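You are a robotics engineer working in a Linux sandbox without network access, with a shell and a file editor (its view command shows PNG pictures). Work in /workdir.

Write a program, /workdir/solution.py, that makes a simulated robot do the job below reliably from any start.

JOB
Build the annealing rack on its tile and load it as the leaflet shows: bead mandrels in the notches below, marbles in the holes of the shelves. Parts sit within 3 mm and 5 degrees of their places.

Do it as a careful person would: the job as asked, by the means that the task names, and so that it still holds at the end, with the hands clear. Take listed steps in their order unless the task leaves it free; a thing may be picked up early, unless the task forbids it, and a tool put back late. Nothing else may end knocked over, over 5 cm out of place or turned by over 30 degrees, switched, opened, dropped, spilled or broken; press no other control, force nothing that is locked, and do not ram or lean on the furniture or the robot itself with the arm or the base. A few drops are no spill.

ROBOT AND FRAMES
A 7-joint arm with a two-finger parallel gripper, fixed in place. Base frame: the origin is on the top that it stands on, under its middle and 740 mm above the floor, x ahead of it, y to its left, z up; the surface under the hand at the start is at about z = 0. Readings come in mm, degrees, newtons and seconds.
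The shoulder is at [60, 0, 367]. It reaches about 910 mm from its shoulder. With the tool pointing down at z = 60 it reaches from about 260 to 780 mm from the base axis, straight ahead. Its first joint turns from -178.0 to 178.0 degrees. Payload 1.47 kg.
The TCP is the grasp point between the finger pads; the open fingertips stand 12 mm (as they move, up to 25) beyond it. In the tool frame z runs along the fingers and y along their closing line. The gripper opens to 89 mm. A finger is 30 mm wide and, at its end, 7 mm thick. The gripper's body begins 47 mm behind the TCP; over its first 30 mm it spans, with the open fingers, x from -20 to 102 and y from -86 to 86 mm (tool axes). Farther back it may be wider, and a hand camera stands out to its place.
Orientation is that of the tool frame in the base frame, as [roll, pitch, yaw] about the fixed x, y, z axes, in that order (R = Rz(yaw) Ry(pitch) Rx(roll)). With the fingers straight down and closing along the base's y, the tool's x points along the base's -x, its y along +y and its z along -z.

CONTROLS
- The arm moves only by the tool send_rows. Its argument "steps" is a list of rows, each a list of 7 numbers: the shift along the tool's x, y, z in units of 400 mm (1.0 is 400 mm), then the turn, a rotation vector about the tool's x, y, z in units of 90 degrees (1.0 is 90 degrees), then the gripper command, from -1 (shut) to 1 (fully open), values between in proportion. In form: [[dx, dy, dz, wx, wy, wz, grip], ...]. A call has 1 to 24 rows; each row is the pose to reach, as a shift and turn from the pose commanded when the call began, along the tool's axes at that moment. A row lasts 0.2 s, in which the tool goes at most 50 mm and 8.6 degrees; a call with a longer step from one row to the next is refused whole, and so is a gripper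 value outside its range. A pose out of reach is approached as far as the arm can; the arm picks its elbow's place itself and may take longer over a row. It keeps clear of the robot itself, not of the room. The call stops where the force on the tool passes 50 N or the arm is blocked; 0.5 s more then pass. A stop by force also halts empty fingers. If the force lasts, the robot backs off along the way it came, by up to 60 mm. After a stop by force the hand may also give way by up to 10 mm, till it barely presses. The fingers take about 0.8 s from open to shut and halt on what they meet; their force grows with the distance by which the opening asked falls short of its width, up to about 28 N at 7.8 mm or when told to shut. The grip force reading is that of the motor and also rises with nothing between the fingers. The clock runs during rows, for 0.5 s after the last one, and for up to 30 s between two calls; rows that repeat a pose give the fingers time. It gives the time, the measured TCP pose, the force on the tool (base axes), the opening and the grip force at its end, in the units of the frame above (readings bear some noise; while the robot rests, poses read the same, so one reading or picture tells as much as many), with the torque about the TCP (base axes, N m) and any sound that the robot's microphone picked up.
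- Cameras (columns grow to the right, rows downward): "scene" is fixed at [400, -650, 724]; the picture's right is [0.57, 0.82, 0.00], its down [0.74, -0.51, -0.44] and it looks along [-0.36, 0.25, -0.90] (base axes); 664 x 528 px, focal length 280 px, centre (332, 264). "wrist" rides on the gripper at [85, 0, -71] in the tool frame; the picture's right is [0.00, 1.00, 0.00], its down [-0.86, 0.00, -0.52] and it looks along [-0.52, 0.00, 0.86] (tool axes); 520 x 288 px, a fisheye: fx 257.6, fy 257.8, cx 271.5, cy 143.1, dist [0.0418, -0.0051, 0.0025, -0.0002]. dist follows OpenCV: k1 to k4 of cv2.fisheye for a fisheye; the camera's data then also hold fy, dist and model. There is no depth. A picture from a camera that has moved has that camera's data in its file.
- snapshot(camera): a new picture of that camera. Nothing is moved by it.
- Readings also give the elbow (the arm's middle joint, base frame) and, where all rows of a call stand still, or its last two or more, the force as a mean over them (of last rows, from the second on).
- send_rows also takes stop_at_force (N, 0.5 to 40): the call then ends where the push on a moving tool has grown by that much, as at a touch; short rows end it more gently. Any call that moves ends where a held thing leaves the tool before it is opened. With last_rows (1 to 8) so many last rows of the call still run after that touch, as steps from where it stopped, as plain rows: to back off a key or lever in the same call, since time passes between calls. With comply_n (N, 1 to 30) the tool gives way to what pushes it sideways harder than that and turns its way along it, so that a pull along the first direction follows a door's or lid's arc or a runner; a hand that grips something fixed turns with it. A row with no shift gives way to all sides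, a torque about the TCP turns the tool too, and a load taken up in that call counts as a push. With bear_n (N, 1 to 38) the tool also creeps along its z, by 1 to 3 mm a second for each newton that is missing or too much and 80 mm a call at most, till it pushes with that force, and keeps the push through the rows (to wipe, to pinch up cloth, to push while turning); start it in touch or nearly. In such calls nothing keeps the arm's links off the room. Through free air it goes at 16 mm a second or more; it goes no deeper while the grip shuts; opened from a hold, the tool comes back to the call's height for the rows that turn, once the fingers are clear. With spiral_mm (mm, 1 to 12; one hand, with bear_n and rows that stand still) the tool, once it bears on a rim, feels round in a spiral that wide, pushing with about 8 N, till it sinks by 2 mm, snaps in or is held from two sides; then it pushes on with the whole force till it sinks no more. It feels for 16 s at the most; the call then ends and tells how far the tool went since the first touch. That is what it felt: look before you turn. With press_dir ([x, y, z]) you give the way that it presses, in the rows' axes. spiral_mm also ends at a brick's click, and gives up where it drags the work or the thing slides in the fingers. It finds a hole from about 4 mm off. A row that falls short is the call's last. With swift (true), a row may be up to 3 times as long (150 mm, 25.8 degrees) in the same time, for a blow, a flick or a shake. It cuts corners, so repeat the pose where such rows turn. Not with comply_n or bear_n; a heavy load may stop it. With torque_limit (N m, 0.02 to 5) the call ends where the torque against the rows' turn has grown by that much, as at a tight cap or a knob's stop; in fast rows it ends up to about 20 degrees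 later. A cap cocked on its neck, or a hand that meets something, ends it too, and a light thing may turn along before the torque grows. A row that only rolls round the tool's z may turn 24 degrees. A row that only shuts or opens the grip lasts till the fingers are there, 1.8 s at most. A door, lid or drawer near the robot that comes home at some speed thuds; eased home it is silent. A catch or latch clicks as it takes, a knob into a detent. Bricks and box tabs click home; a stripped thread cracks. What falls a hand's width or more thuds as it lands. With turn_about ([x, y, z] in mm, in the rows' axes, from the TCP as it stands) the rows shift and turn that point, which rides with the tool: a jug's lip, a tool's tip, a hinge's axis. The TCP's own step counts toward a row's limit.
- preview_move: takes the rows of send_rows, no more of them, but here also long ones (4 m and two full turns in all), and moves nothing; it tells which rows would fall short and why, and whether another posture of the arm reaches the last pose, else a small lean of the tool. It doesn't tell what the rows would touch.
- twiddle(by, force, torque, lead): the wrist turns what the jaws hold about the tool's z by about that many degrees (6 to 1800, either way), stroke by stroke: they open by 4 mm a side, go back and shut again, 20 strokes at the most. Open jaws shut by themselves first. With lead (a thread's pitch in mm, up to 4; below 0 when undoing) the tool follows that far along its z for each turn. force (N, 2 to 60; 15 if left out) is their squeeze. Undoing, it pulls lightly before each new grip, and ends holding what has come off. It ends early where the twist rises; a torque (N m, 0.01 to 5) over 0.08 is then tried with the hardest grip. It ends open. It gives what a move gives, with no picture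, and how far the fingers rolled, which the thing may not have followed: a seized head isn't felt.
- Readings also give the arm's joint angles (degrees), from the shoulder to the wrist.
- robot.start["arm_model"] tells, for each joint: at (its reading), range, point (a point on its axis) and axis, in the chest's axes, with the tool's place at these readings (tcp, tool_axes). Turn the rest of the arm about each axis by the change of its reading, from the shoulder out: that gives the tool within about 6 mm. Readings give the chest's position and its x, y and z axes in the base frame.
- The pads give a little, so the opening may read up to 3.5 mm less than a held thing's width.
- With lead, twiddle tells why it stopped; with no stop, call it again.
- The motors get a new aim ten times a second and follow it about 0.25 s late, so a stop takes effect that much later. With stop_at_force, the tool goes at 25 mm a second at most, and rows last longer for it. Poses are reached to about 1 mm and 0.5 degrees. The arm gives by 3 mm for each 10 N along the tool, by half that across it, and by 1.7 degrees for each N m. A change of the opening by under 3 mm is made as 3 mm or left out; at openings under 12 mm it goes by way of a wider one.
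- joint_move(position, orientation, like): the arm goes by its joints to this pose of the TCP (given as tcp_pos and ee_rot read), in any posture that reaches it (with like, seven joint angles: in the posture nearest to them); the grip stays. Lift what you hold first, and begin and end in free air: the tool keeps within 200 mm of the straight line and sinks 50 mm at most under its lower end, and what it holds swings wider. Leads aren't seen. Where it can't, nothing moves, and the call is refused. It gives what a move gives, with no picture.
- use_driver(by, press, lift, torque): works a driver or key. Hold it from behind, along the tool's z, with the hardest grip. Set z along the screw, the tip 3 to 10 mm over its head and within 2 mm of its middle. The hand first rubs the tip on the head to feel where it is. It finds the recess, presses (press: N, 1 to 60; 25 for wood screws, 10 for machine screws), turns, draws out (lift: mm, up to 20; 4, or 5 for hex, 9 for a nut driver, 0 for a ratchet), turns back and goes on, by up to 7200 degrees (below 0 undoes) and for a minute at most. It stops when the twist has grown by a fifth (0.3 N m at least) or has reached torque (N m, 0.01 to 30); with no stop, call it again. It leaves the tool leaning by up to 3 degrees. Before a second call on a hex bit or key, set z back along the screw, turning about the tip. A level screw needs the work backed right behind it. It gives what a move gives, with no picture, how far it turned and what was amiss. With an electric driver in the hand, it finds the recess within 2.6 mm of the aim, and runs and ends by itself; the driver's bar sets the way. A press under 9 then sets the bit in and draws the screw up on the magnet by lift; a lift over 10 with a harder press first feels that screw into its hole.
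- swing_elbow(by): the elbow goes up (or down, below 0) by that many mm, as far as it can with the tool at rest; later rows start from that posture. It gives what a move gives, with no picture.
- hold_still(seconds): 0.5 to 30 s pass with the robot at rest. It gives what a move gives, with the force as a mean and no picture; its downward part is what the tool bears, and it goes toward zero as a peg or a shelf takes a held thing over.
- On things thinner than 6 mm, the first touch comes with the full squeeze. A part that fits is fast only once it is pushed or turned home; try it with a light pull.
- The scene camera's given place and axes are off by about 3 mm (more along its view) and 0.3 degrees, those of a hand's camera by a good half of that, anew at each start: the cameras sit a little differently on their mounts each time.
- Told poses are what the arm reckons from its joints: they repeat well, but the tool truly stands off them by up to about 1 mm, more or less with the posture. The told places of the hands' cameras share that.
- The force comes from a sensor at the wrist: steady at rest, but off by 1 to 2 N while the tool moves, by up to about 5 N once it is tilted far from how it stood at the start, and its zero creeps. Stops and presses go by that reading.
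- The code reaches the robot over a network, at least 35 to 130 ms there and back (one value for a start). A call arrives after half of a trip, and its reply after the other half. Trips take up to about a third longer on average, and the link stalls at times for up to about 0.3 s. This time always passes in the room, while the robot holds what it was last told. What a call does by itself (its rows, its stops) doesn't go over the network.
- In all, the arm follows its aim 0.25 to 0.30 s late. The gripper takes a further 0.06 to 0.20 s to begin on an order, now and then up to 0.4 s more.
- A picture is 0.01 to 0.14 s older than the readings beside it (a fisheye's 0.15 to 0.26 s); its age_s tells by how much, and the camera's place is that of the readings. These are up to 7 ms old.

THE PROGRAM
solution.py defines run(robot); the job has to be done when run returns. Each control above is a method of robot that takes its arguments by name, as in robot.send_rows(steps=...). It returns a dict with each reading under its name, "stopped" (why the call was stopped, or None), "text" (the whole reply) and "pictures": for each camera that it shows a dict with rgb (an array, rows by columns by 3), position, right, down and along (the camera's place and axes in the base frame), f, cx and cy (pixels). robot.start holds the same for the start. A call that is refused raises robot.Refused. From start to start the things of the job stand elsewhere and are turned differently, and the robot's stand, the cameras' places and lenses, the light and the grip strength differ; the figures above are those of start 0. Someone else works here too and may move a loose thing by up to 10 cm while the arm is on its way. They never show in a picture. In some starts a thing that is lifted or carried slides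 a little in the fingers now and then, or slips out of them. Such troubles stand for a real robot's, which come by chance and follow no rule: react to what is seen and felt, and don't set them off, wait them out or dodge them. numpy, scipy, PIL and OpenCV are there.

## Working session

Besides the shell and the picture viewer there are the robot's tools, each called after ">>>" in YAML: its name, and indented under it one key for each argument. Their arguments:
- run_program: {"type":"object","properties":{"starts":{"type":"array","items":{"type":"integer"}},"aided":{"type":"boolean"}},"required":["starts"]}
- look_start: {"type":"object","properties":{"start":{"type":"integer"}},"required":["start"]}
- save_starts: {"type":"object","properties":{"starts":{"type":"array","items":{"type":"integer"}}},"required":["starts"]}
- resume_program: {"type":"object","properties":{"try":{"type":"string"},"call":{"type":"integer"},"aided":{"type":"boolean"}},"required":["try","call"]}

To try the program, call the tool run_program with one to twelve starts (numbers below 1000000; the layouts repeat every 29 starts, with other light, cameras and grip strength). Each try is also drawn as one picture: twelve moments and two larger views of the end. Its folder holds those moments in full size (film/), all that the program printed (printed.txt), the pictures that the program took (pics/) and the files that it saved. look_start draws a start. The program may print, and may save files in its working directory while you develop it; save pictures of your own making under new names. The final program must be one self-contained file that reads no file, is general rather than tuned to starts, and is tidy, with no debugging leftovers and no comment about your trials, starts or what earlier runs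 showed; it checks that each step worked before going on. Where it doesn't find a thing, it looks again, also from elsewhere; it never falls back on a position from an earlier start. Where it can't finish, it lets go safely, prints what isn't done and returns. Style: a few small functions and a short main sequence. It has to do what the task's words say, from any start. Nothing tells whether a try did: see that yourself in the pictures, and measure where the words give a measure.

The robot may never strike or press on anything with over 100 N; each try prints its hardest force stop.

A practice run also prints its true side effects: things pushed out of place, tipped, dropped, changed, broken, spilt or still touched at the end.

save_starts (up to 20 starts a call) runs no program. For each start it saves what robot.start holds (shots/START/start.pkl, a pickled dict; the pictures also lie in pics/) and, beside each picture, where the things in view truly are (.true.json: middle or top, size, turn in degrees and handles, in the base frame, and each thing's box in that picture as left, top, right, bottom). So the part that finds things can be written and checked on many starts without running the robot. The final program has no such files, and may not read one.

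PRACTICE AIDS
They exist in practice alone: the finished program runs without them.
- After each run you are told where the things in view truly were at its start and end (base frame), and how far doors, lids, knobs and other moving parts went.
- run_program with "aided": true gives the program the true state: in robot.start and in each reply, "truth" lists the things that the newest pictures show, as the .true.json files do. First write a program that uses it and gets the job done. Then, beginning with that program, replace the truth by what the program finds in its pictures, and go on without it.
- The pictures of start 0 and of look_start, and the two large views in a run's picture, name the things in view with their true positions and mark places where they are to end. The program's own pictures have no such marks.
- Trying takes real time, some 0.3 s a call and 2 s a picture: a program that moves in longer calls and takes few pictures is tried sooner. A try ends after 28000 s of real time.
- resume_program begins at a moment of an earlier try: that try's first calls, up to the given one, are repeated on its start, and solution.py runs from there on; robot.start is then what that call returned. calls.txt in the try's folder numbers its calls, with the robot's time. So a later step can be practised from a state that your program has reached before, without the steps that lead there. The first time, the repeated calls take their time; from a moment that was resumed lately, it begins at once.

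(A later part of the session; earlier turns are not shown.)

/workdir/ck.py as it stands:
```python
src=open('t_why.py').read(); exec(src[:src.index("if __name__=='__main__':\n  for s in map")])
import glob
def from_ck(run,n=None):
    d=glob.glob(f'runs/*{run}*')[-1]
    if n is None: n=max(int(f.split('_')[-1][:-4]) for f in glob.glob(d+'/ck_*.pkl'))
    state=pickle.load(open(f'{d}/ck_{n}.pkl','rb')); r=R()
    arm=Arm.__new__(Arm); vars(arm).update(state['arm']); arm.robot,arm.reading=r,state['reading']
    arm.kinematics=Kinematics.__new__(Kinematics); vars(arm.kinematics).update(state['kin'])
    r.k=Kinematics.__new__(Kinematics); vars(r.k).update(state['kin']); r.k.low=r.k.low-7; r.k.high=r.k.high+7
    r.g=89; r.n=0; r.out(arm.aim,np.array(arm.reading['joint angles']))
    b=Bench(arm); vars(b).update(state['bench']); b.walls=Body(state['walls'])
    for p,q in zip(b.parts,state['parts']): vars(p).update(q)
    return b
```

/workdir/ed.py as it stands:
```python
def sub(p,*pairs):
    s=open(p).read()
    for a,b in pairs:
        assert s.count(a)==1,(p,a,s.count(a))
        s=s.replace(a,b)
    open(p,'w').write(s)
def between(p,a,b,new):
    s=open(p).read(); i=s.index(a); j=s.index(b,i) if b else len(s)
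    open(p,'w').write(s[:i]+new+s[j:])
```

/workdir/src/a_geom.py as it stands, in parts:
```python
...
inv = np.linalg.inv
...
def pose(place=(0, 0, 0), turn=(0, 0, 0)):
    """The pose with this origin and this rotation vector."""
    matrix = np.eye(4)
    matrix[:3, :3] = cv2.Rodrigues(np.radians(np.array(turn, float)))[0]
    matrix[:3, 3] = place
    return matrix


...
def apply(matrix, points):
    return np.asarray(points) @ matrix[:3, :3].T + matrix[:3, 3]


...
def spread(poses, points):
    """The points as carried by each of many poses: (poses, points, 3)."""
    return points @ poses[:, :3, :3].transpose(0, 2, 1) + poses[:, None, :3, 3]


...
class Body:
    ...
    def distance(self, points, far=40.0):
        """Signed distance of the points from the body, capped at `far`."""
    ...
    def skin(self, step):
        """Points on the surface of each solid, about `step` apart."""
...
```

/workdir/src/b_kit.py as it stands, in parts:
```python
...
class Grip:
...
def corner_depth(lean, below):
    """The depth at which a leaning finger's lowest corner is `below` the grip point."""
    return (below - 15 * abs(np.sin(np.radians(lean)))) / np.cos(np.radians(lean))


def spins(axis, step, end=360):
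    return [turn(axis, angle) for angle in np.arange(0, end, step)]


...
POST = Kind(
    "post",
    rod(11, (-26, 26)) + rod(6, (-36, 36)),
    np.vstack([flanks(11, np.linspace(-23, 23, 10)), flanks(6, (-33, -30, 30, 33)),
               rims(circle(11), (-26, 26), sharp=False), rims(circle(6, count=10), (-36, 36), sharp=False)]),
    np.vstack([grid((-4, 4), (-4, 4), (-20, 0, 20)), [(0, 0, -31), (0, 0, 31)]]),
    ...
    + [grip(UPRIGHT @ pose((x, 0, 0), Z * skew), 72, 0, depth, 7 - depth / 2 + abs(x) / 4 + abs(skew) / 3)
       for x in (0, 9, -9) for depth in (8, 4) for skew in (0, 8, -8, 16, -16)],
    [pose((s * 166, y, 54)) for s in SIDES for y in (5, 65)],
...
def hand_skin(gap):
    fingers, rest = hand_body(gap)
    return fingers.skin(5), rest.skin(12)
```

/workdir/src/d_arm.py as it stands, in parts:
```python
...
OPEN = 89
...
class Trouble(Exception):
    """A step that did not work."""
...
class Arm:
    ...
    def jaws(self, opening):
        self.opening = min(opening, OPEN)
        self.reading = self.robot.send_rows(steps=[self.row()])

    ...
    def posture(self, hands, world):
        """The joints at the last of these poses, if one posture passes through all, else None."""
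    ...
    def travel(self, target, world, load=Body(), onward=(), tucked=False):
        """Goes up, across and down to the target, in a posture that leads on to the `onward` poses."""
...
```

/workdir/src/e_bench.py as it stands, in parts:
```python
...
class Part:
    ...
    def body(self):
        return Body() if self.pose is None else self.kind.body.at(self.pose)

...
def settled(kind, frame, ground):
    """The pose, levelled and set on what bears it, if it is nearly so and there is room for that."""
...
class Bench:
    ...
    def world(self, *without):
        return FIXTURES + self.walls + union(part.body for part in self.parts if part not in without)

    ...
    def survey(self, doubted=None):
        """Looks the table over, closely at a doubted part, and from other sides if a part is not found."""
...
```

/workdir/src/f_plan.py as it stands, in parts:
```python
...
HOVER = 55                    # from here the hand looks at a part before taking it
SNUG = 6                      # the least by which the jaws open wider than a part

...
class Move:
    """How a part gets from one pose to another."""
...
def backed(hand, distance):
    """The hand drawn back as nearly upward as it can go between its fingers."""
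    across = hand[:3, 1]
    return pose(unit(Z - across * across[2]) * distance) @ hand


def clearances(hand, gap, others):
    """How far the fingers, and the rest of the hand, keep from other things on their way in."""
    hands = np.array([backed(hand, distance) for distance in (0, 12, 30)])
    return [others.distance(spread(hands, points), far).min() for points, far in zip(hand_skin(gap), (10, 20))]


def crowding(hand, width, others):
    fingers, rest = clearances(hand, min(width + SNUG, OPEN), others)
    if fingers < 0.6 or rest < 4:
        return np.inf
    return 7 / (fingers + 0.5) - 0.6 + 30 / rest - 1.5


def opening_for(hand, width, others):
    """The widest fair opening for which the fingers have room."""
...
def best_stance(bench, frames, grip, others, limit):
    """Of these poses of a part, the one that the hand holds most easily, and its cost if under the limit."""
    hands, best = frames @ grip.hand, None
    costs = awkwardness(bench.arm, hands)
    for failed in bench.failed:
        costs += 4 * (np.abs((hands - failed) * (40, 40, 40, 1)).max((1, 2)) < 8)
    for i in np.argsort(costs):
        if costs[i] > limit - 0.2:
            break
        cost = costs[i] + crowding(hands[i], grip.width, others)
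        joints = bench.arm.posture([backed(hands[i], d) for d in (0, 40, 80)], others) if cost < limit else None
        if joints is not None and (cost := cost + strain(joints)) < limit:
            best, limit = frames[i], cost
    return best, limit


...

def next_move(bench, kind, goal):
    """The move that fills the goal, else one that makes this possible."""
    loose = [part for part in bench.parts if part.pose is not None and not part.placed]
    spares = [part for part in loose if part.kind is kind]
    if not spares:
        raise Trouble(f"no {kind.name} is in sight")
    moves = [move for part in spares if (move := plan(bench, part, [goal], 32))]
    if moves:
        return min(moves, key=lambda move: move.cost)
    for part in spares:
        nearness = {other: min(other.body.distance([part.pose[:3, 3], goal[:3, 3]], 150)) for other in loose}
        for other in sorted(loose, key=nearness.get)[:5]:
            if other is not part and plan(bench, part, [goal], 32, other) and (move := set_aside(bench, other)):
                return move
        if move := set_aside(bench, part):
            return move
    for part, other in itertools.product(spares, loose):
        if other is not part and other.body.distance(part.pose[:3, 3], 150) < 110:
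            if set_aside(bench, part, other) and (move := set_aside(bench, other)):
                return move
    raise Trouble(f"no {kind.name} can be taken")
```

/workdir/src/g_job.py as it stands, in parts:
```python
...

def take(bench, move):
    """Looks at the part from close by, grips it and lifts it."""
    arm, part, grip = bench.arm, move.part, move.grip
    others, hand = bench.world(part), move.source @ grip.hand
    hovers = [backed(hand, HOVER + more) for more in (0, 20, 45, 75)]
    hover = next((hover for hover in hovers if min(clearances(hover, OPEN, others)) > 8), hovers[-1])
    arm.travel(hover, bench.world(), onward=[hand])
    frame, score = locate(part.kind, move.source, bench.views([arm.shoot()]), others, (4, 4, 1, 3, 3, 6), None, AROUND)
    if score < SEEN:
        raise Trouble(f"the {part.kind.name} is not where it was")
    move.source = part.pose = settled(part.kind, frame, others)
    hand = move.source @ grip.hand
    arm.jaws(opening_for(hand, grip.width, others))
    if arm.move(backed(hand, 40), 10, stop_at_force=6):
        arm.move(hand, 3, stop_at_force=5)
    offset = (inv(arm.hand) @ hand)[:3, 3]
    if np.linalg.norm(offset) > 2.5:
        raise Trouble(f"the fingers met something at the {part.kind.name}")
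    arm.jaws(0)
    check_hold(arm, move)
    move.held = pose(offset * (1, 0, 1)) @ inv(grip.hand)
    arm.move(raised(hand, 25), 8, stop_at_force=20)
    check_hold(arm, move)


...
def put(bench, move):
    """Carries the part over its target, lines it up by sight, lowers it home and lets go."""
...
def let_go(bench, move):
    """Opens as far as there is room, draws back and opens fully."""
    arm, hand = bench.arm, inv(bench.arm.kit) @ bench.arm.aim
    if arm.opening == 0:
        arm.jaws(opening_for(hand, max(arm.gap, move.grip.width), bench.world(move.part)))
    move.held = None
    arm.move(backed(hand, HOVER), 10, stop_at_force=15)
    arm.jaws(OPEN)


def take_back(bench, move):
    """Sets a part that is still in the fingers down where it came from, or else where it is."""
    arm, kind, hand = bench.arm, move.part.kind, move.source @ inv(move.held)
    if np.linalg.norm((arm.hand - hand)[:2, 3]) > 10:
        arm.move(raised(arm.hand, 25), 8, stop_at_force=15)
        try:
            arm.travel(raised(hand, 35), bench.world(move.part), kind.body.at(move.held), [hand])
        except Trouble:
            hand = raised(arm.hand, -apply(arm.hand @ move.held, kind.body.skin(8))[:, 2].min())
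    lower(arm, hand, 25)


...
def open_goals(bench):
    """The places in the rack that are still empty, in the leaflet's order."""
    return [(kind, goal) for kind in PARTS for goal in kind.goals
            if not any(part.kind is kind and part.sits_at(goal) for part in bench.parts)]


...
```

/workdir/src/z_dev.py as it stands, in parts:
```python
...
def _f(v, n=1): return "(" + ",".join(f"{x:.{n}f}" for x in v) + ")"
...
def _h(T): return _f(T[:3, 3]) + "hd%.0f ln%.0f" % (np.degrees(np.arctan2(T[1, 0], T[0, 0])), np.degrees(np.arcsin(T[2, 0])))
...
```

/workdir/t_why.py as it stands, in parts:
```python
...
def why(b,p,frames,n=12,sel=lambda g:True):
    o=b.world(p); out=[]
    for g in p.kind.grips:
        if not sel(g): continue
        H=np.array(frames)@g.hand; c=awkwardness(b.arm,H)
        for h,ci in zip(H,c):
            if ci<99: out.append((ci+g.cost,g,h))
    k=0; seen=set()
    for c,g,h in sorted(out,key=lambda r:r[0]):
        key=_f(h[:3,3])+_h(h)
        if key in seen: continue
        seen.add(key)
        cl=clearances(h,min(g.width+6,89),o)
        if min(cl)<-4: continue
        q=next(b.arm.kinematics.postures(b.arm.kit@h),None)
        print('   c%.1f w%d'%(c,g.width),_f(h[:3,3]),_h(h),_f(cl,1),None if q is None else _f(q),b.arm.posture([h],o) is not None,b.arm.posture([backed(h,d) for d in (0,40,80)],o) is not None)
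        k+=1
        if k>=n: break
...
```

```bash
cd /workdir && python - <<'E'
from ed import *
sub('src/b_kit.py',("for x in (0, 9, -9) for depth in (8, 4) for skew","for x in (0, 4, -4, 9, -9) for depth in (8, 4) for skew"))
sub('src/f_plan.py',
("[backed(hands[i], d) for d in (0, 40, 80)], others)","[backed(hands[i], d) for d in (0, 60, 130)], others)"),
("SNUG = 6 ","STROKE = 22                   # how far a part is pushed when there is no room to grip it\nSNUG = 6 "),
("def crowding(",'''def hover_over(hand, others):
    """The nearest pose over the hand's in which the jaws have room to be open."""
    hovers = [backed(hand, HOVER + more) for more in (0, 20, 45, 75)]
    return next((hover for hover in hovers if min(clearances(hover, OPEN, others)) > 8), hovers[-1])


def crowding('''),
("def next_move(",'''def pushers(part, way):
    """Poses of the shut fingers just behind the part, for a push along `way`, as grips of no width."""
    floor, heading = apply(part.pose, part.kind.body.skin(6))[:, 2].min(), np.degrees(np.arctan2(way[1], way[0]))
    for side, quarter, lean in itertools.product((0, 22, -22), range(4), (0, 35, -35)):
        spot = (part.pose[:3, 3] + np.cross(Z, way) * side) * (1, 1, 0) + Z * (floor + 4)
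        hand = grip(pose(spot, Z * (heading + 90 * quarter)), 0, lean, corner_depth(lean, 0)).hand
        hands = np.array([pose(-way * back) @ hand for back in range(0, 130, 2)])
        touching = part.body.distance(spread(hands, hand_skin(0)[0])).min(1) < 3
        if touching.any() and not touching[-1]:
            yield Grip(inv(part.pose) @ hands[np.flatnonzero(touching)[-1] + 1], 0, abs(side) / 10)


def plan_push(bench, part):
    """A short push after which the part can be gripped, or None."""
    kind, others, moves = part.kind, bench.world(part), []
    for way in np.array(spins(Z, 30))[:, :3, 0]:
        target = pose(way * STROKE) @ part.pose
        if others.distance(apply(target, kind.body.skin(6))).min() < -1.5:
            continue
        pushes = [Move(part, pusher, part.pose, target,
                       pusher.cost + sum(best_stance(bench, frame[None], pusher, others, 30)[1]
                                         for frame in (part.pose, target))) for pusher in pushers(part, way)]
        move = min(pushes, key=lambda move: move.cost, default=None)
        if move and move.cost < 30:
            gripping = min(grip.cost + best_stance(bench, target @ kind.symmetries, grip, others, 20)[1]
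                           for grip in kind.grips)
            moves += [(move.cost + gripping, move)] if gripping < 20 else []
    return min(moves, key=lambda pair: pair[0], default=(0, None))[1]


def next_move('''),
("""    raise Trouble(f"no {kind.name} can be taken")""","""    for part in spares:
        if move := plan_push(bench, part):
            return move
    raise Trouble(f"no {kind.name} can be taken")"""))
sub('src/g_job.py',
("""    hovers = [backed(hand, HOVER + more) for more in (0, 20, 45, 75)]
    hover = next((hover for hover in hovers if min(clearances(hover, OPEN, others)) > 8), hovers[-1])
    arm.travel(hover, bench.world(), onward=[hand])
""","""    arm.travel(hover_over(hand, others), bench.world(), onward=[hand])
"""),
("""    arm, hand = bench.arm, inv(bench.arm.kit) @ bench.arm.aim
    if arm.opening == 0:
        arm.jaws(opening_for(hand, max(arm.gap, move.grip.width), bench.world(move.part)))
    move.held = None
    arm.move(backed(hand, HOVER), 10, stop_at_force=15)
""","""    arm, hand, others = bench.arm, inv(bench.arm.kit) @ bench.arm.aim, bench.world(move.part)
    if arm.opening == 0 and move.grip.width:
        arm.jaws(opening_for(hand, max(arm.gap, move.grip.width), others))
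    move.held = None
    arm.move(hover_over(hand, others), 10, stop_at_force=15)
"""),
("def take_back(",'''def push(bench, move):
    """Slides the part a little way with the shut fingers, and looks where it went."""
    arm, hand = bench.arm, move.source @ move.grip.hand
    arm.travel(hover_over(hand, bench.world()), bench.world(), onward=[hand])
    arm.jaws(0)
    if arm.move(hand, 4, stop_at_force=4):
        arm.move(move.target @ move.grip.hand, 1, stop_at_force=4)
    bench.failed.append(hand)
    let_go(bench, move)
    bench.survey(move.part)


def take_back('''),
("""        take(bench, move)
        put(bench, move)
""","""        for step in (take, put) if move.grip.width else (push,):
            step(bench, move)
"""))
E
cat > t1.py <<'E'
exec(open('ck.py').read())
for run,ck in (('016_start16',None),('016_start0',450)):
  b=from_ck(run,ck); arm=b.arm
  for p in b.parts:
    if p.kind is POST: p.pose=settled(POST,p.pose,b.world(p))
  for i in range(7):
    if open_goals(b)[0][0] is not POST: break
    t=time.time(); m=next_move(b,*open_goals(b)[0]); t=time.time()-t; n=arm.robot.n; act(b,m)
    print('  ',m.part.kind.name,_f(m.source[:3,3]),_f(m.target[:3,3]),m.grip.width,'c%.1f'%m.cost,_f((m.source@m.grip.hand)[:3,3]),_h(m.source@m.grip.hand),'|',_h(m.target@m.grip.hand),_f(m.q),arm.robot.n-n,'%.0fs'%t)
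E
python t1.py
```

```text
Traceback (most recent call last):
  File "/workdir/t1.py", line 8, in <module>
    t=time.time(); m=next_move(b,*open_goals(b)[0]); t=time.time()-t; n=arm.robot.n; act(b,m)
                     ~~~~~~~~~^^^^^^^^^^^^^^^^^^^^^
  File "<string>", line 187, in next_move
Trouble: no post can be taken
```

```bash
cd /workdir && cat > t1.py <<'E'
exec(open('ck.py').read())
b=from_ck('016_start16'); arm=b.arm
p=[p for p in b.parts if p.kind is POST and not p.placed][0]; o=b.world(p)
for way in np.array(spins(Z,30))[:,:3,0]:
    target=pose(way*STROKE)@p.pose; d=o.distance(apply(target,POST.body.skin(6))).min()
    print(_f(way,2),'%.1f'%d)
    if d<-1.5 or way[0]>-.4: continue
    for g in pushers(p,way):
        h,e=p.pose@g.hand,target@g.hand; c=clearances(h,6,o)+clearances(e,6,o)
        if min(c)>-3: print('    ',_f(h[:3,3]),_h(h),_f(c,1),[None if (q:=arm.posture([backed(x,d) for d in (0,60,130)],o)) is None else _f(q) for x in (h,e)])
    print('   grip',min((g.cost+best_stance(b,target@POST.symmetries,g,o,30)[1],g.width) for g in POST.grips))
E
python t1.py
```

```text
(1.00,0.00,0.00) 0.0
(0.87,0.50,0.00) 0.0
(0.50,0.87,0.00) 0.0
(0.00,1.00,0.00) 0.0
(-0.50,0.87,0.00) 0.0
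     (204,111,33) hd30 ln35 ro0 (-1.3,9.1,4.0,11.1) ['(39,15,-103,153,10,67,163)', '(31,18,-100,152,10,66,159)']
   grip (30.0, 22)
(-0.87,0.50,0.00) 0.0
   grip (30.0, 22)
(-1.00,0.00,0.00) -0.3
   grip (30.0, 22)
(-0.87,-0.50,0.00) 0.0
   grip (30.0, 22)
(-0.50,-0.87,0.00) 0.0
   grip (30.0, 22)
(-0.00,-1.00,0.00) 0.0
(0.50,-0.87,0.00) 0.0
(0.87,-0.50,0.00) 0.0
```

```bash
cd /workdir && cat > t1.py <<'E'
exec(open('ck.py').read())
b=from_ck('016_start16'); arm=b.arm
p=[p for p in b.parts if p.kind is POST and not p.placed][0]; o=b.world(p)
def worst(h,gap,k):
    pts=hand_skin(gap)[k]
    P=spread(np.array([backed(h,d) for d in (0,12,30)]),pts); D=o.distance(P,30); i=np.unravel_index(D.argmin(),D.shape); return '%.1f at %s tool %s'%(D[i],_f(P[i]),_f(pts[i[1]]))
for way in np.array(spins(Z,30))[6:8,:3,0]:
    target=pose(way*STROKE)@p.pose
    for g in pushers(p,way):
        h,e=p.pose@g.hand,target@g.hand
        if h[0,2]>.3 and h[1,3]<150: print('    ',_f(h[:3,3]),_h(h),worst(h,6,0),worst(h,6,1),worst(e,6,1),[None if (q:=arm.posture([backed(x,d) for d in (0,60,130)],o)) is None else _f(q) for x in (h,e)])
for d in ((-22,0,0),(-19,-11,0),(-11,-19,0)):
    print(d); why(b,p,pose(d)@p.pose@POST.symmetries,7,lambda g:g.width<50)
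E
sed -i 's/for d in (0,40,80)\]/for d in (0,60,130)]/' t_why.py; python t1.py
```

```text
     (248,138,33) hd180 ln-35 ro0 -9.3 at (266,154,64) tool (-15,16,9) 0.3 at (253,163,85) tool (-17,25,-15) -2.4 at (181,192,59) tool (22,54,-47) ['(-81,-13,0,163,5,65,5)', '(-82,-9,0,159,5,65,4)']
     (248,138,33) hd-0 ln35 ro0 -9.3 at (266,154,64) tool (15,-16,9) 0.3 at (253,163,85) tool (17,-25,-15) -2.4 at (181,192,59) tool (-22,-54,-47) ['(32,36,-107,161,34,77,157)', '(28,28,-106,157,29,73,162)']
     (251,150,33) hd-150 ln-35 ro0 -15.8 at (270,142,71) tool (-15,-16,1) -14.5 at (268,114,79) tool (-17,-40,-29) 4.4 at (249,103,97) tool (-17,-40,-29) ['(-70,-15,0,164,-6,65,-6)', '(-69,-10,-0,160,-6,65,-5)']
     (251,150,33) hd30 ln35 ro0 -15.8 at (270,142,71) tool (15,16,1) -14.5 at (268,114,79) tool (17,40,-29) 4.4 at (249,103,97) tool (17,40,-29) ['(48,34,-111,163,23,70,147)', '(41,32,-105,159,23,70,148)']
(-22, 0, 0)
   c3.2 w22 (200,145,27) hd-83 ln-0 ro-15 (-2.9,0.7) (-81,17,1,168,3,10,-90) True True
   c3.9 w22 (200,140,30) hd-79 ln-14 ro-15 (-2.9,-1.4) (-72,17,-4,164,-38,19,-46) True True
   c4.0 w22 (201,137,27) hd-83 ln-0 ro-15 (-2.9,-0.2) (-79,17,1,168,6,10,-91) True True
   c4.2 w22 (200,140,30) hd101 ln14 ro15 (-2.9,-1.4) (-72,17,-4,164,-38,19,134) True True
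   c4.7 w22 (201,132,30) hd-79 ln-14 ro-15 (-2.9,-2.3) (-69,17,-4,164,-35,20,-47) True True
   c4.7 w22 (202,130,27) hd-83 ln-0 ro-15 (-2.9,-1.2) (-77,17,2,168,9,10,-91) True True
   c5.0 w22 (201,132,30) hd101 ln14 ro15 (-2.9,-2.3) (-70,17,-4,164,-35,20,133) True True
(-19, -11, 0)
   c2.4 w22 (202,142,27) hd-83 ln-0 ro-15 (-2.9,-1.3) (-80,17,1,168,5,10,-91) True True
   c3.1 w22 (202,137,30) hd-79 ln-14 ro-15 (-2.9,-3.4) (-71,17,-4,164,-37,19,-46) True True
   c3.1 w22 (203,134,27) hd-83 ln-0 ro-15 (-2.9,-2.3) (-78,17,1,168,8,10,-91) True True
   c3.2 w22 (201,146,27) hd-83 ln-0 ro-15 (-2.9,-0.8) (-81,17,1,168,3,10,-90) True True
   c3.2 w22 (201,150,27) hd-83 ln-0 ro-15 (-3.7,-0.4) (-82,17,0,168,2,10,-90) True True
   c3.4 w22 (202,137,30) hd101 ln14 ro15 (-2.9,-3.4) (-71,17,-4,164,-37,19,134) True True
   c3.9 w22 (201,145,30) hd-79 ln-14 ro-15 (-2.9,-2.5) (-73,17,-4,164,-39,19,-46) True True
(-11, -19, 0)
   c8.8 w22 (211,115,30) hd111 ln43 ro15 (-2.9,-2.5) (-43,30,-3,150,-36,47,157) True True
   c8.9 w22 (203,140,30) hd-83 ln-0 ro-30 (-2.3,14.3) (-80,21,0,156,3,32,-90) True True
   c9.6 w22 (218,100,30) hd97 ln45 ro-0 (-3.7,-0.7) (-7,30,-25,156,-26,35,166) True True
   c9.6 w22 (212,107,30) hd111 ln43 ro15 (-3.0,-3.2) (-41,30,-2,149,-34,47,157) True True
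   c10.7 w22 (205,122,30) hd-83 ln-0 ro-30 (-2.3,10.9) (-76,22,1,156,6,33,-89) True True
   c11.0 w22 (217,110,29) hd97 ln55 ro-0 (1.7,-2.8) (0,39,-27,150,-17,43,163) True True
   c11.8 w22 (218,102,29) hd97 ln55 ro-0 (-2.7,-0.5) (-1,39,-25,149,-18,44,164) True True
```

```bash
cd /workdir && ls && wc -l src/*
```

```text
__pycache__
a.txt
b.txt
base.py
cams4.pkl
ck.py
col.py
dev.py
ds.py
ed.py
exp
g.py
g2.py
lf.py
lg.sh
meas.py
mk.sh
mkb.py
pics
pl.py
prof.py
rect.py
resume.txt
run.sh
runs
shots
sm.py
solution.py
src
start0
sv.py
t1.py
t2.py
t_cal.py
t_col.py
t_dbg.py
t_det.py
t_kit.py
t_lf.py
t_lf2.py
t_plan.py
t_show.py
t_sv.py
t_w.py
t_why.py
tab.py
v
  184 src/a_geom.py
  212 src/b_kit.py
  309 src/c_vision.py
  210 src/d_arm.py
  190 src/e_bench.py
  187 src/f_plan.py
  173 src/g_job.py
   88 src/z_dev.py
 1553 total
```

```bash
cd /workdir && cat src/a_geom.py src/b_kit.py
```

```text
"""Builds the annealing rack on its tile and loads it.

Lengths are in mm and angles in degrees. Poses are 4x4 matrices in the kit's
frame: its origin is on the table under the tile's middle, x runs along the
tile, y toward the leaflet and z up.
"""
import contextlib
import functools
import itertools
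from dataclasses import dataclass, field

import cv2
import numpy as np
from scipy import ndimage
from scipy.spatial.transform import Rotation

X, Y, Z = np.eye(3)
inv = np.linalg.inv


# ---------------------------------------------------------------- geometry

def pose(place=(0, 0, 0), turn=(0, 0, 0)):
    """The pose with this origin and this rotation vector."""
    matrix = np.eye(4)
    matrix[:3, :3] = cv2.Rodrigues(np.radians(np.array(turn, float)))[0]
    matrix[:3, 3] = place
    return matrix


def turn(axis, angle):
    return pose(turn=axis * angle)


def turn_of(matrix):
    return Rotation.from_matrix(matrix[:3, :3]).as_rotvec(degrees=True)


def hand_pose(place, heading, lean=0):
    """Fingers down, the camera toward `heading` and raised by `lean`."""
    return pose(place) @ turn(Z, heading) @ turn(Y, -lean) @ turn(X, 180)


def apply(matrix, points):
    return np.asarray(points) @ matrix[:3, :3].T + matrix[:3, 3]


def unit(vectors):
    return vectors / (np.linalg.norm(vectors, axis=-1, keepdims=True) + 1e-9)


def angle_between(a, b):
    return np.degrees(np.arccos(np.clip(unit(a) @ unit(b), -1, 1)))


def raised(frame, height):
    return pose(Z * height) @ frame


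def swung(frame, axis, onto):
    """The frame, turned about its origin by the least turn that takes `axis` onto `onto`."""
    result = frame.copy()
    result[:3, :3] = turn(unit(np.cross(axis, onto)), angle_between(axis, onto))[:3, :3] @ frame[:3, :3]
    return result


def spread(poses, points):
    """The points as carried by each of many poses: (poses, points, 3)."""
    return points @ poses[:, :3, :3].transpose(0, 2, 1) + poses[:, None, :3, 3]


def grid(*ranges):
    return np.stack(np.meshgrid(*ranges, indexing="ij"), -1).reshape(-1, len(ranges))


class Body:
    """A union of solids, each (frame, half sizes, radius about z, radius all round)."""

    def __init__(self, solids=()):
        self.solids = list(solids)

    def __add__(self, other):
        return Body(self.solids + other.solids)

    def at(self, frame):
        return Body((frame @ solid[0], *solid[1:]) for solid in self.solids)

    def distance(self, points, far=40.0):
        """Signed distance of the points from the body, capped at `far`."""
        flat = np.asarray(points, float).reshape(-1, 3)
        nearest = np.full(len(flat), far)
        low, high = flat.min(0, initial=np.inf) - far, flat.max(0, initial=-np.inf) + far
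        for frame, half, corner, ball in self.solids:
            extent = np.abs(frame[:3, :3]) @ half
            if (frame[:3, 3] + extent < low).any() or (frame[:3, 3] - extent > high).any():
                continue
            x, y, z = (np.abs((flat - frame[:3, 3]) @ frame[:3, :3]) - half + ball).T
            side = outside(x + corner, y + corner) - corner
            nearest = np.minimum(nearest, outside(side, z) - ball)
        return nearest.reshape(np.shape(points)[:-1])

    def skin(self, step):
        """Points on the surface of each solid, about `step` apart."""
        points = [np.zeros((0, 3))]
        for frame, half, corner, ball in self.solids:
            shell = grid(*(np.linspace(-h, h, int(np.ceil(2 * h / step)) + 1) for h in half))
            shell = shell[(np.abs(shell) > half - 1e-6).any(1)]
            if corner:
                shell[:, :2] *= corner / np.maximum(np.linalg.norm(shell[:, :2], axis=1, keepdims=True), corner)
            points.append(apply(frame, unit(shell) * ball if ball else shell))
        return np.vstack(points)


def outside(a, b):
    """Signed distance from the quarter plane where a and b are both negative."""
    return np.sqrt(np.maximum(a, 0) ** 2 + np.maximum(b, 0) ** 2) + np.minimum(np.maximum(a, b), 0)


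def box(xs, ys, zs):
    ends = np.array([xs, ys, zs], float)
    return Body([(pose(ends.mean(1)), np.ptp(ends, axis=1) / 2, 0, 0)])


def rod(radius, zs, x=0, y=0):
    return Body([(pose((x, y, np.mean(zs))), np.array([radius, radius, np.ptp(zs) / 2]), radius, 0)])


def ball(radius):
    return Body([(pose(), np.full(3, float(radius)), 0, radius)])


def union(bodies):
    return sum(bodies, Body())


# An outline is an array of samples, each five vectors: a point, the tangent,
# the normals of the two faces that meet there, and three radii. A sample with
# radii lies on the axis of a round surface and stands for its contour.

def rims(corners, zs, step=8, sharp=True):
    """The edges of a prism. Clockwise corners make it a hole."""
    starts = np.c_[corners, np.zeros(len(corners))]
    sides = np.roll(starts, -1, 0) - starts
    normals = np.cross(unit(sides), Z)
    samples = []
    for start, side, normal, before in zip(starts, sides, normals, np.roll(normals, 1, 0)):
        count = max(1, round(np.linalg.norm(side) / step))
        for share, (z, face) in itertools.product((np.arange(count) + 0.5) / count, zip(zs[::-1], (Z, -Z))):
            samples.append([start + share * side + z * Z, unit(side), normal, face, 0 * X])
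        if sharp and len(zs) == 2:
            samples += [[start + z * Z, Z, normal, before, 0 * X] for z in np.linspace(*zs, 5)[1:-1]]
    return np.array(samples)


def oblong(half_x, half_y, x=0, y=0):
    return np.array([(-1, -1), (1, -1), (1, 1), (-1, 1)]) * (half_x, half_y) + (x, y)


def circle(radius, x=0, y=0, count=16):
    angles = np.arange(count) * 2 * np.pi / count
    return np.c_[np.cos(angles), np.sin(angles)] * radius / np.cos(np.pi / count) + (x, y)


def hole_rims(radius, places, zs):
    return np.vstack([rims(circle(radius, *place)[::-1], zs, sharp=False) for place in places])


def flanks(radius, zs):
    """The two contour lines of a rod along z."""
    return np.array([[z * Z, side * Z, 0 * X, 0 * X, np.full(3, radius)] for z in zs for side in (1, -1)])


def globe(*radii):
    return np.array([[0 * X, unit(way), 0 * X, 0 * X, radii] for way in grid(*[(-1., 0., 1.)] * 3) if way.any()])


def contour(outline, eyes):
    """The outline's points as seen from each eye, and which of them face it."""
    points, tangents, normals, others, radii = outline.transpose(1, 0, 2)
    rays = unit(points - eyes[:, None])
    across = np.cross(tangents, rays)
    facing = np.minimum((rays * normals).sum(-1), (rays * others).sum(-1)) < -0.05
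    rounded = (radii[:, 0] > 0) & (np.linalg.norm(across, axis=-1) > 0.2)
    return points + radii * unit(radii * across), facing | rounded


# ---------------------------------------------------------------- the kit

SIDES = (-1, 1)
MAT_TOP, TILE_TOP = 14, 30
TILE_HOLES = [(x, y) for y in (40, -40) for x in (-91, 91)]
NOTCHES = (-54, -18, 18, 54)

TABLE = box((-600, 600), (-283, 500), (-50, 0))
MAT = box((-310, 310), (-220, 100), (0, MAT_TOP))
TILE = box((-104, 104), (-66, 66), (MAT_TOP, TILE_TOP))
HOLDERS = union(
    body for s in SIDES for body in (
        box((s * 152, s * 180), (-9, 79), (MAT_TOP, 28)),
        box((s * 152, s * 180), (-179, -91), (MAT_TOP, 25)),
        box((s * 203.5, s * 228.5), (-96.5, 56.5), (MAT_TOP, 25)),
        box((s * 258, s * 298), (-120, 40), (MAT_TOP, 26)),
        box((s * 24, s * 32), (-197, -113), (MAT_TOP, 39)),
        box((s * 108, s * 116), (-197, -113), (MAT_TOP, 39)),
        box((s * 104, s * 117), (-12, 12), (MAT_TOP, 24)),
        box((s * 70, s * 94), (-79, 79), (MAT_TOP, 24))))
FIXTURES = TABLE + MAT + TILE + HOLDERS
ROBOT_STAND = (box((-138, 138), (-136, 218), (55, 100)) + rod(110, (0, 55))
               + rod(68, (100, 430), 60) + rod(45, (100, 1200), -110, 170))

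TILE_OUTLINE = np.vstack(
    [rims(oblong(104, 66), [TILE_TOP], 6), hole_rims(6.5, TILE_HOLES, [TILE_TOP])]
    + [rims(oblong(70.7, 6.6, 0, s * 40)[::-1], [TILE_TOP], 5) for s in SIDES])
KIT_OUTLINE = np.vstack(
    [TILE_OUTLINE, rims(oblong(310, 160, 0, -60), [MAT_TOP], 16)]
    + [rims(oblong(14, 44, s * 166, 35), [28]) for s in SIDES]
    + [hole_rims(6.6, [(s * 166, 5), (s * 166, 65)], [28]) for s in SIDES])


@dataclass(eq=False)
class Kind:
    """A kind of thing: its shape and colour, and how it can lie and be held."""
    name: str
    body: Body
    outline: np.ndarray
    core: np.ndarray          # points that show the thing's own colour
    colour: tuple             # ranges of brightness, red, blue and red + blue
    postures: list            # turns in which it is searched for
    symmetries: list = field(default_factory=lambda: [pose()])
    grips: list = field(default_factory=list)
    homes: list = field(default_factory=list)     # its places in the holders
    goals: list = field(default_factory=list)     # its places in the rack
    sink: float = 0                               # how deep it goes into such a place
    stands: list = field(default_factory=list)    # turns in which it can be set down, the handiest first


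@dataclass(eq=False)
class Grip:
    hand: np.ndarray          # the hand's pose in the part's frame
    width: float
    cost: float


def tip_reach(gap):
    """How far the fingertips stand beyond the TCP at this opening."""
    return np.interp(gap, (22, 35, 50, 70, 89), (25.3, 24.7, 22.9, 18.8, 12.4))


def grip(frame, width, lean, depth, cost=0.0):
    """Fingers closing along the frame's y, their tips `depth` past its origin."""
    hand = frame @ hand_pose((0, 0, 0), 0, lean) @ pose((0, 0, depth - tip_reach(width)))
    return Grip(hand, width, cost)


def corner_depth(lean, below):
    """The depth at which a leaning finger's lowest corner is `below` the grip point."""
    return (below - 15 * abs(np.sin(np.radians(lean)))) / np.cos(np.radians(lean))


def spins(axis, step, end=360):
    return [turn(axis, angle) for angle in np.arange(0, end, step)]


def products(*groups):
    return [np.linalg.multi_dot([pose(), *turns]) for turns in itertools.product(*groups)]


def rest_profile():
    corners = [(-70, -18), (70, -18), (70, 18)]
    for x in NOTCHES[::-1]:
        corners += [(x + 7.5, 18), (x + 2.8, 10), (x + 2.8, 7), (x - 2.8, 7), (x - 2.8, 10), (x - 7.5, 18)]
    return np.array(corners + [(-70, 18)])


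UPRIGHT = turn(X, 90)         # a rest's y, which points to its notches, turned up
LYING = turn(Y, 90)           # a rod's z turned level
ROUND = products(spins(Z, 15), spins(X, 180))
LEANS = (0, 15, -15, 30, -30, 45, -45)

REST = Kind(
    "rest",
    box((-70, 70), (-18, 7), (-6, 6)) + union(
        box(xs, (7, 18), (-6, 6)) for xs in ((-70, -61), (-47, -25), (-11, 11), (25, 47), (61, 70))),
    rims(rest_profile(), (-6, 6), 5),
    grid((-64, -36, 0, 36, 64), (0, 13), [0]),
    ((-4, 1), (0.35, 1.2), (-0.6, -0.12), (0.04, 0.8)),
    products(spins(Z, 6), [turn(X, roll) for roll in (0, 45, 90, -45)]) + products(spins(Z, 15), [LYING]),
    spins(Y, 180),
    [grip(pose((x, 9, 0)) @ inv(UPRIGHT), 12, lean, corner_depth(lean, below), abs(x) / 25 + (10 - below) / 3)
     for x in (0, 36, -36) for lean in LEANS for below in (10, 6)]
    + [grip(pose((x, 0, 0)) @ turn(Y, side), 36, lean, corner_depth(lean, 4.5), 1 + abs(x) / 15)
       for x in (0, 30, -30) for side in (0, 180) for lean in LEANS]
    + [grip(pose((x, 0, 0)) @ turn(Y, side), 36, 0, depth, 6 - depth + abs(x) / 15)
       for x in (0, 25, -25, 48, -48) for side in (0, 180) for depth in (2, 0, -2.3)],
    [pose((s * 216, -20, 35)) @ turn(Z, 90) @ UPRIGHT for s in SIDES],
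    [pose((0, y, 37)) @ UPRIGHT for y in (40, -40)], 11,
    [products(spins(Z, 45, 180), [UPRIGHT]), products(spins(Z, 30), [LYING]), spins(Z, 45)])

MANDREL = Kind(
    "mandrel",
    ball(10) + rod(2, (-62, 62)),
    np.vstack([globe(10, 10, 12.6), flanks(2.3, (-22, -19, -16, 16, 19, 22)),
               flanks(2, [s * z for s in SIDES for z in range(28, 62, 5)]),
               rims(circle(2, count=4), (-62, 62), sharp=False), rims(circle(2.3, count=4), (-24, 24), sharp=False)]),
    grid((-4, 4), (-4, 4), (-5, 0, 5)),
    ((-1.2, 1), (-0.8, -0.1), (0.24, 1.5), (0.1, 1)),
    products(spins(Z, 6, 180), [LYING]),
    ROUND,
    [grip(inv(LYING), 20, lean, 8.5) for lean in LEANS],
    [pose((s * 70, y, 33)) @ LYING for s in SIDES for y in (-130, -180)],
    [pose((x, 0, 46)) @ turn(Z, 90) @ LYING for x in NOTCHES], 12,
    [products(spins(Z, 45, 180), [LYING])])

POST = Kind(
    "post",
    rod(11, (-26, 26)) + rod(6, (-36, 36)),
    np.vstack([flanks(11, np.linspace(-23, 23, 10)), flanks(6, (-33, -30, 30, 33)),
               rims(circle(11), (-26, 26), sharp=False), rims(circle(6, count=10), (-36, 36), sharp=False)]),
    np.vstack([grid((-4, 4), (-4, 4), (-20, 0, 20)), [(0, 0, -31), (0, 0, 31)]]),
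    ((-0.68, 1), (-0.13, 0.12), (-0.07, 0.2), (0.008, 0.1)),
    [pose()] + products(spins(Z, 12, 180), [LYING]) + products(spins(Z, 20), [turn(Y, 68), turn(Y, 42)]),
    ROUND,
    [grip(pose((0, 0, 12)), 22, lean, 11) for lean in (0, 15, -15, 30, -30)]
    + [grip(pose((0, 0, z)), 22, s * lean, corner_depth(90 - lean, 9), 1 + abs(z - 6) / 10)
       for z in (6, -2, 14, 22, 30) for s in SIDES for lean in (45, 55, 35, 65, 75, 90)]
    + [grip(pose((0, 0, z)), 22, s * lean, corner_depth(90 - lean, below), 4 + abs(z) / 10)
       for z in (0, 18, 30) for s in SIDES for lean, below in ((90, 3.5), (75, 6))]
    + [grip(UPRIGHT @ pose((x, 0, 0), Z * skew), 72, 0, depth, 7 - depth / 2 + abs(x) / 4 + abs(skew) / 3)
       for x in (0, 4, -4, 9, -9) for depth in (8, 4) for skew in (0, 8, -8, 16, -16)],
    [pose((s * 166, y, 54)) for s in SIDES for y in (5, 65)],
    [pose((x, y, 56)) for x, y in TILE_HOLES], 10,
    [[pose()], products(spins(Z, 45, 180), [LYING])])

SHELF = Kind(
    "shelf",
    box((-103, 103), (-25, 25), (-6, 6)),
    np.vstack([rims(oblong(103, 25), (-6, 6)), hole_rims(6.6, [(-91, 0), (91, 0)], (-6, 6)),
               hole_rims(7.3, [(-36, 0), (36, 0)], (-6, 6))]),
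    grid(np.linspace(-95, 95, 5), (-17, 17), [4]),
    ((-0.6, 1), (-0.09, 0.1), (-0.1, 0.08), (-0.05, 0.05)),
    spins(Z, 4, 180),
    products(spins(Z, 180), spins(X, 180)),
    [grip(pose((x, 0, 0), X * s * roll), 50, lean, corner_depth(lean, below), abs(x) / 10 + roll / 2 + cost)
     for x in (0, 25, -25) for lean in LEANS[:5] for s in SIDES
     for roll, below, cost in ((0, 13, 0), (0, 4, 3), (8, 11, 0), (13.5, 8, 0), (17, 6.5, 2)) if roll or s > 0],
    [pose((s * 278, -40, 32)) @ turn(Z, 90) for s in SIDES],
    [pose((0, y, 88)) for y in (40, -40)], 10,
    [spins(Z, 90, 180)])

MARBLE = Kind(
    "marble",
    ball(14),
    globe(14, 14, 14),
    grid((-6, 6), (-6, 6), (-6, 6)),
    ((-1.2, 1), (-1.5, -0.15), (-0.35, 0.1), (-2, -0.14)),
    [pose()],
    products(spins(Z, 15), [turn(Y, lean) for lean in LEANS]),
    [grip(pose(), 28, 0, depth, 8 - depth) for depth in (8, 5)],
    [pose((s * 166, y, 37)) for s in SIDES for y in (-105, -165)],
    [pose((s * 36, y, 105.3)) for y in (40, -40) for s in SIDES], 2)

LEAFLET = Kind(
    "leaflet",
    box((-211, 211), (-8, 298), (-150, 0)),
    rims(oblong(210, 148.5, 0, 148.5), [0], 10),
    np.vstack([grid(np.linspace(-204, 204, 15), [4], [0]), grid((-206, 206), (20, 50, 80), [0])]),
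    ((-0.4, 1), (-0.04, 0.06), (-0.02, 0.1), (0.02, 0.11)),
    [turn(Z, yaw) @ turn(X, 60) for yaw in range(-30, 31, 2)])

PARTS = (REST, MANDREL, POST, SHELF, MARBLE)


def hand_body(gap):
    """The fingers and the rest of the hand at this opening, in the tool's frame."""
    inner, tip = gap / 2, tip_reach(gap)
    fingers = union(
        body for s in SIDES for body in (
            box((-15, 15), (s * inner, s * (inner + 7)), (tip - 7, tip)),
            box((-15, 15), (s * inner, s * (inner + 10)), (tip - 16, tip - 7)),
            box((-15, 15), (s * inner, s * (inner + 13)), (tip - 42, tip - 16))))
    links = union(
        body for s in SIDES for body in (
            box((-17, 17), (s * inner, s * (inner + 22)), (tip - 56, tip - 40)),
            box((-17, 17), (s * inner, s * (inner + 37)), (tip - 70, tip - 54)),
            box((-10, 10), (s * inner, s * (55 + 0.36 * gap)), (tip - 95, tip - 66))))
    housing = (box((-22, 22), (-54, 54), (-150, -47)) + union(rod(38, (-150, -80), 0, s * 12) for s in SIDES)
               + box((-62, -38), (-18, 18), (-128, -85)) + rod(44, (-260, -150))
               + box((38, 95), (-7, 7), (-140, -95))
               + box((-15, 15), (-15, 15), (-30, 1)).at(pose((85, 0, -71)) @ turn(Y, -31)))
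    return fingers, links + housing


@functools.cache
def hand_skin(gap):
    fingers, rest = hand_body(gap)
    return fingers.skin(5), rest.skin(12)
```

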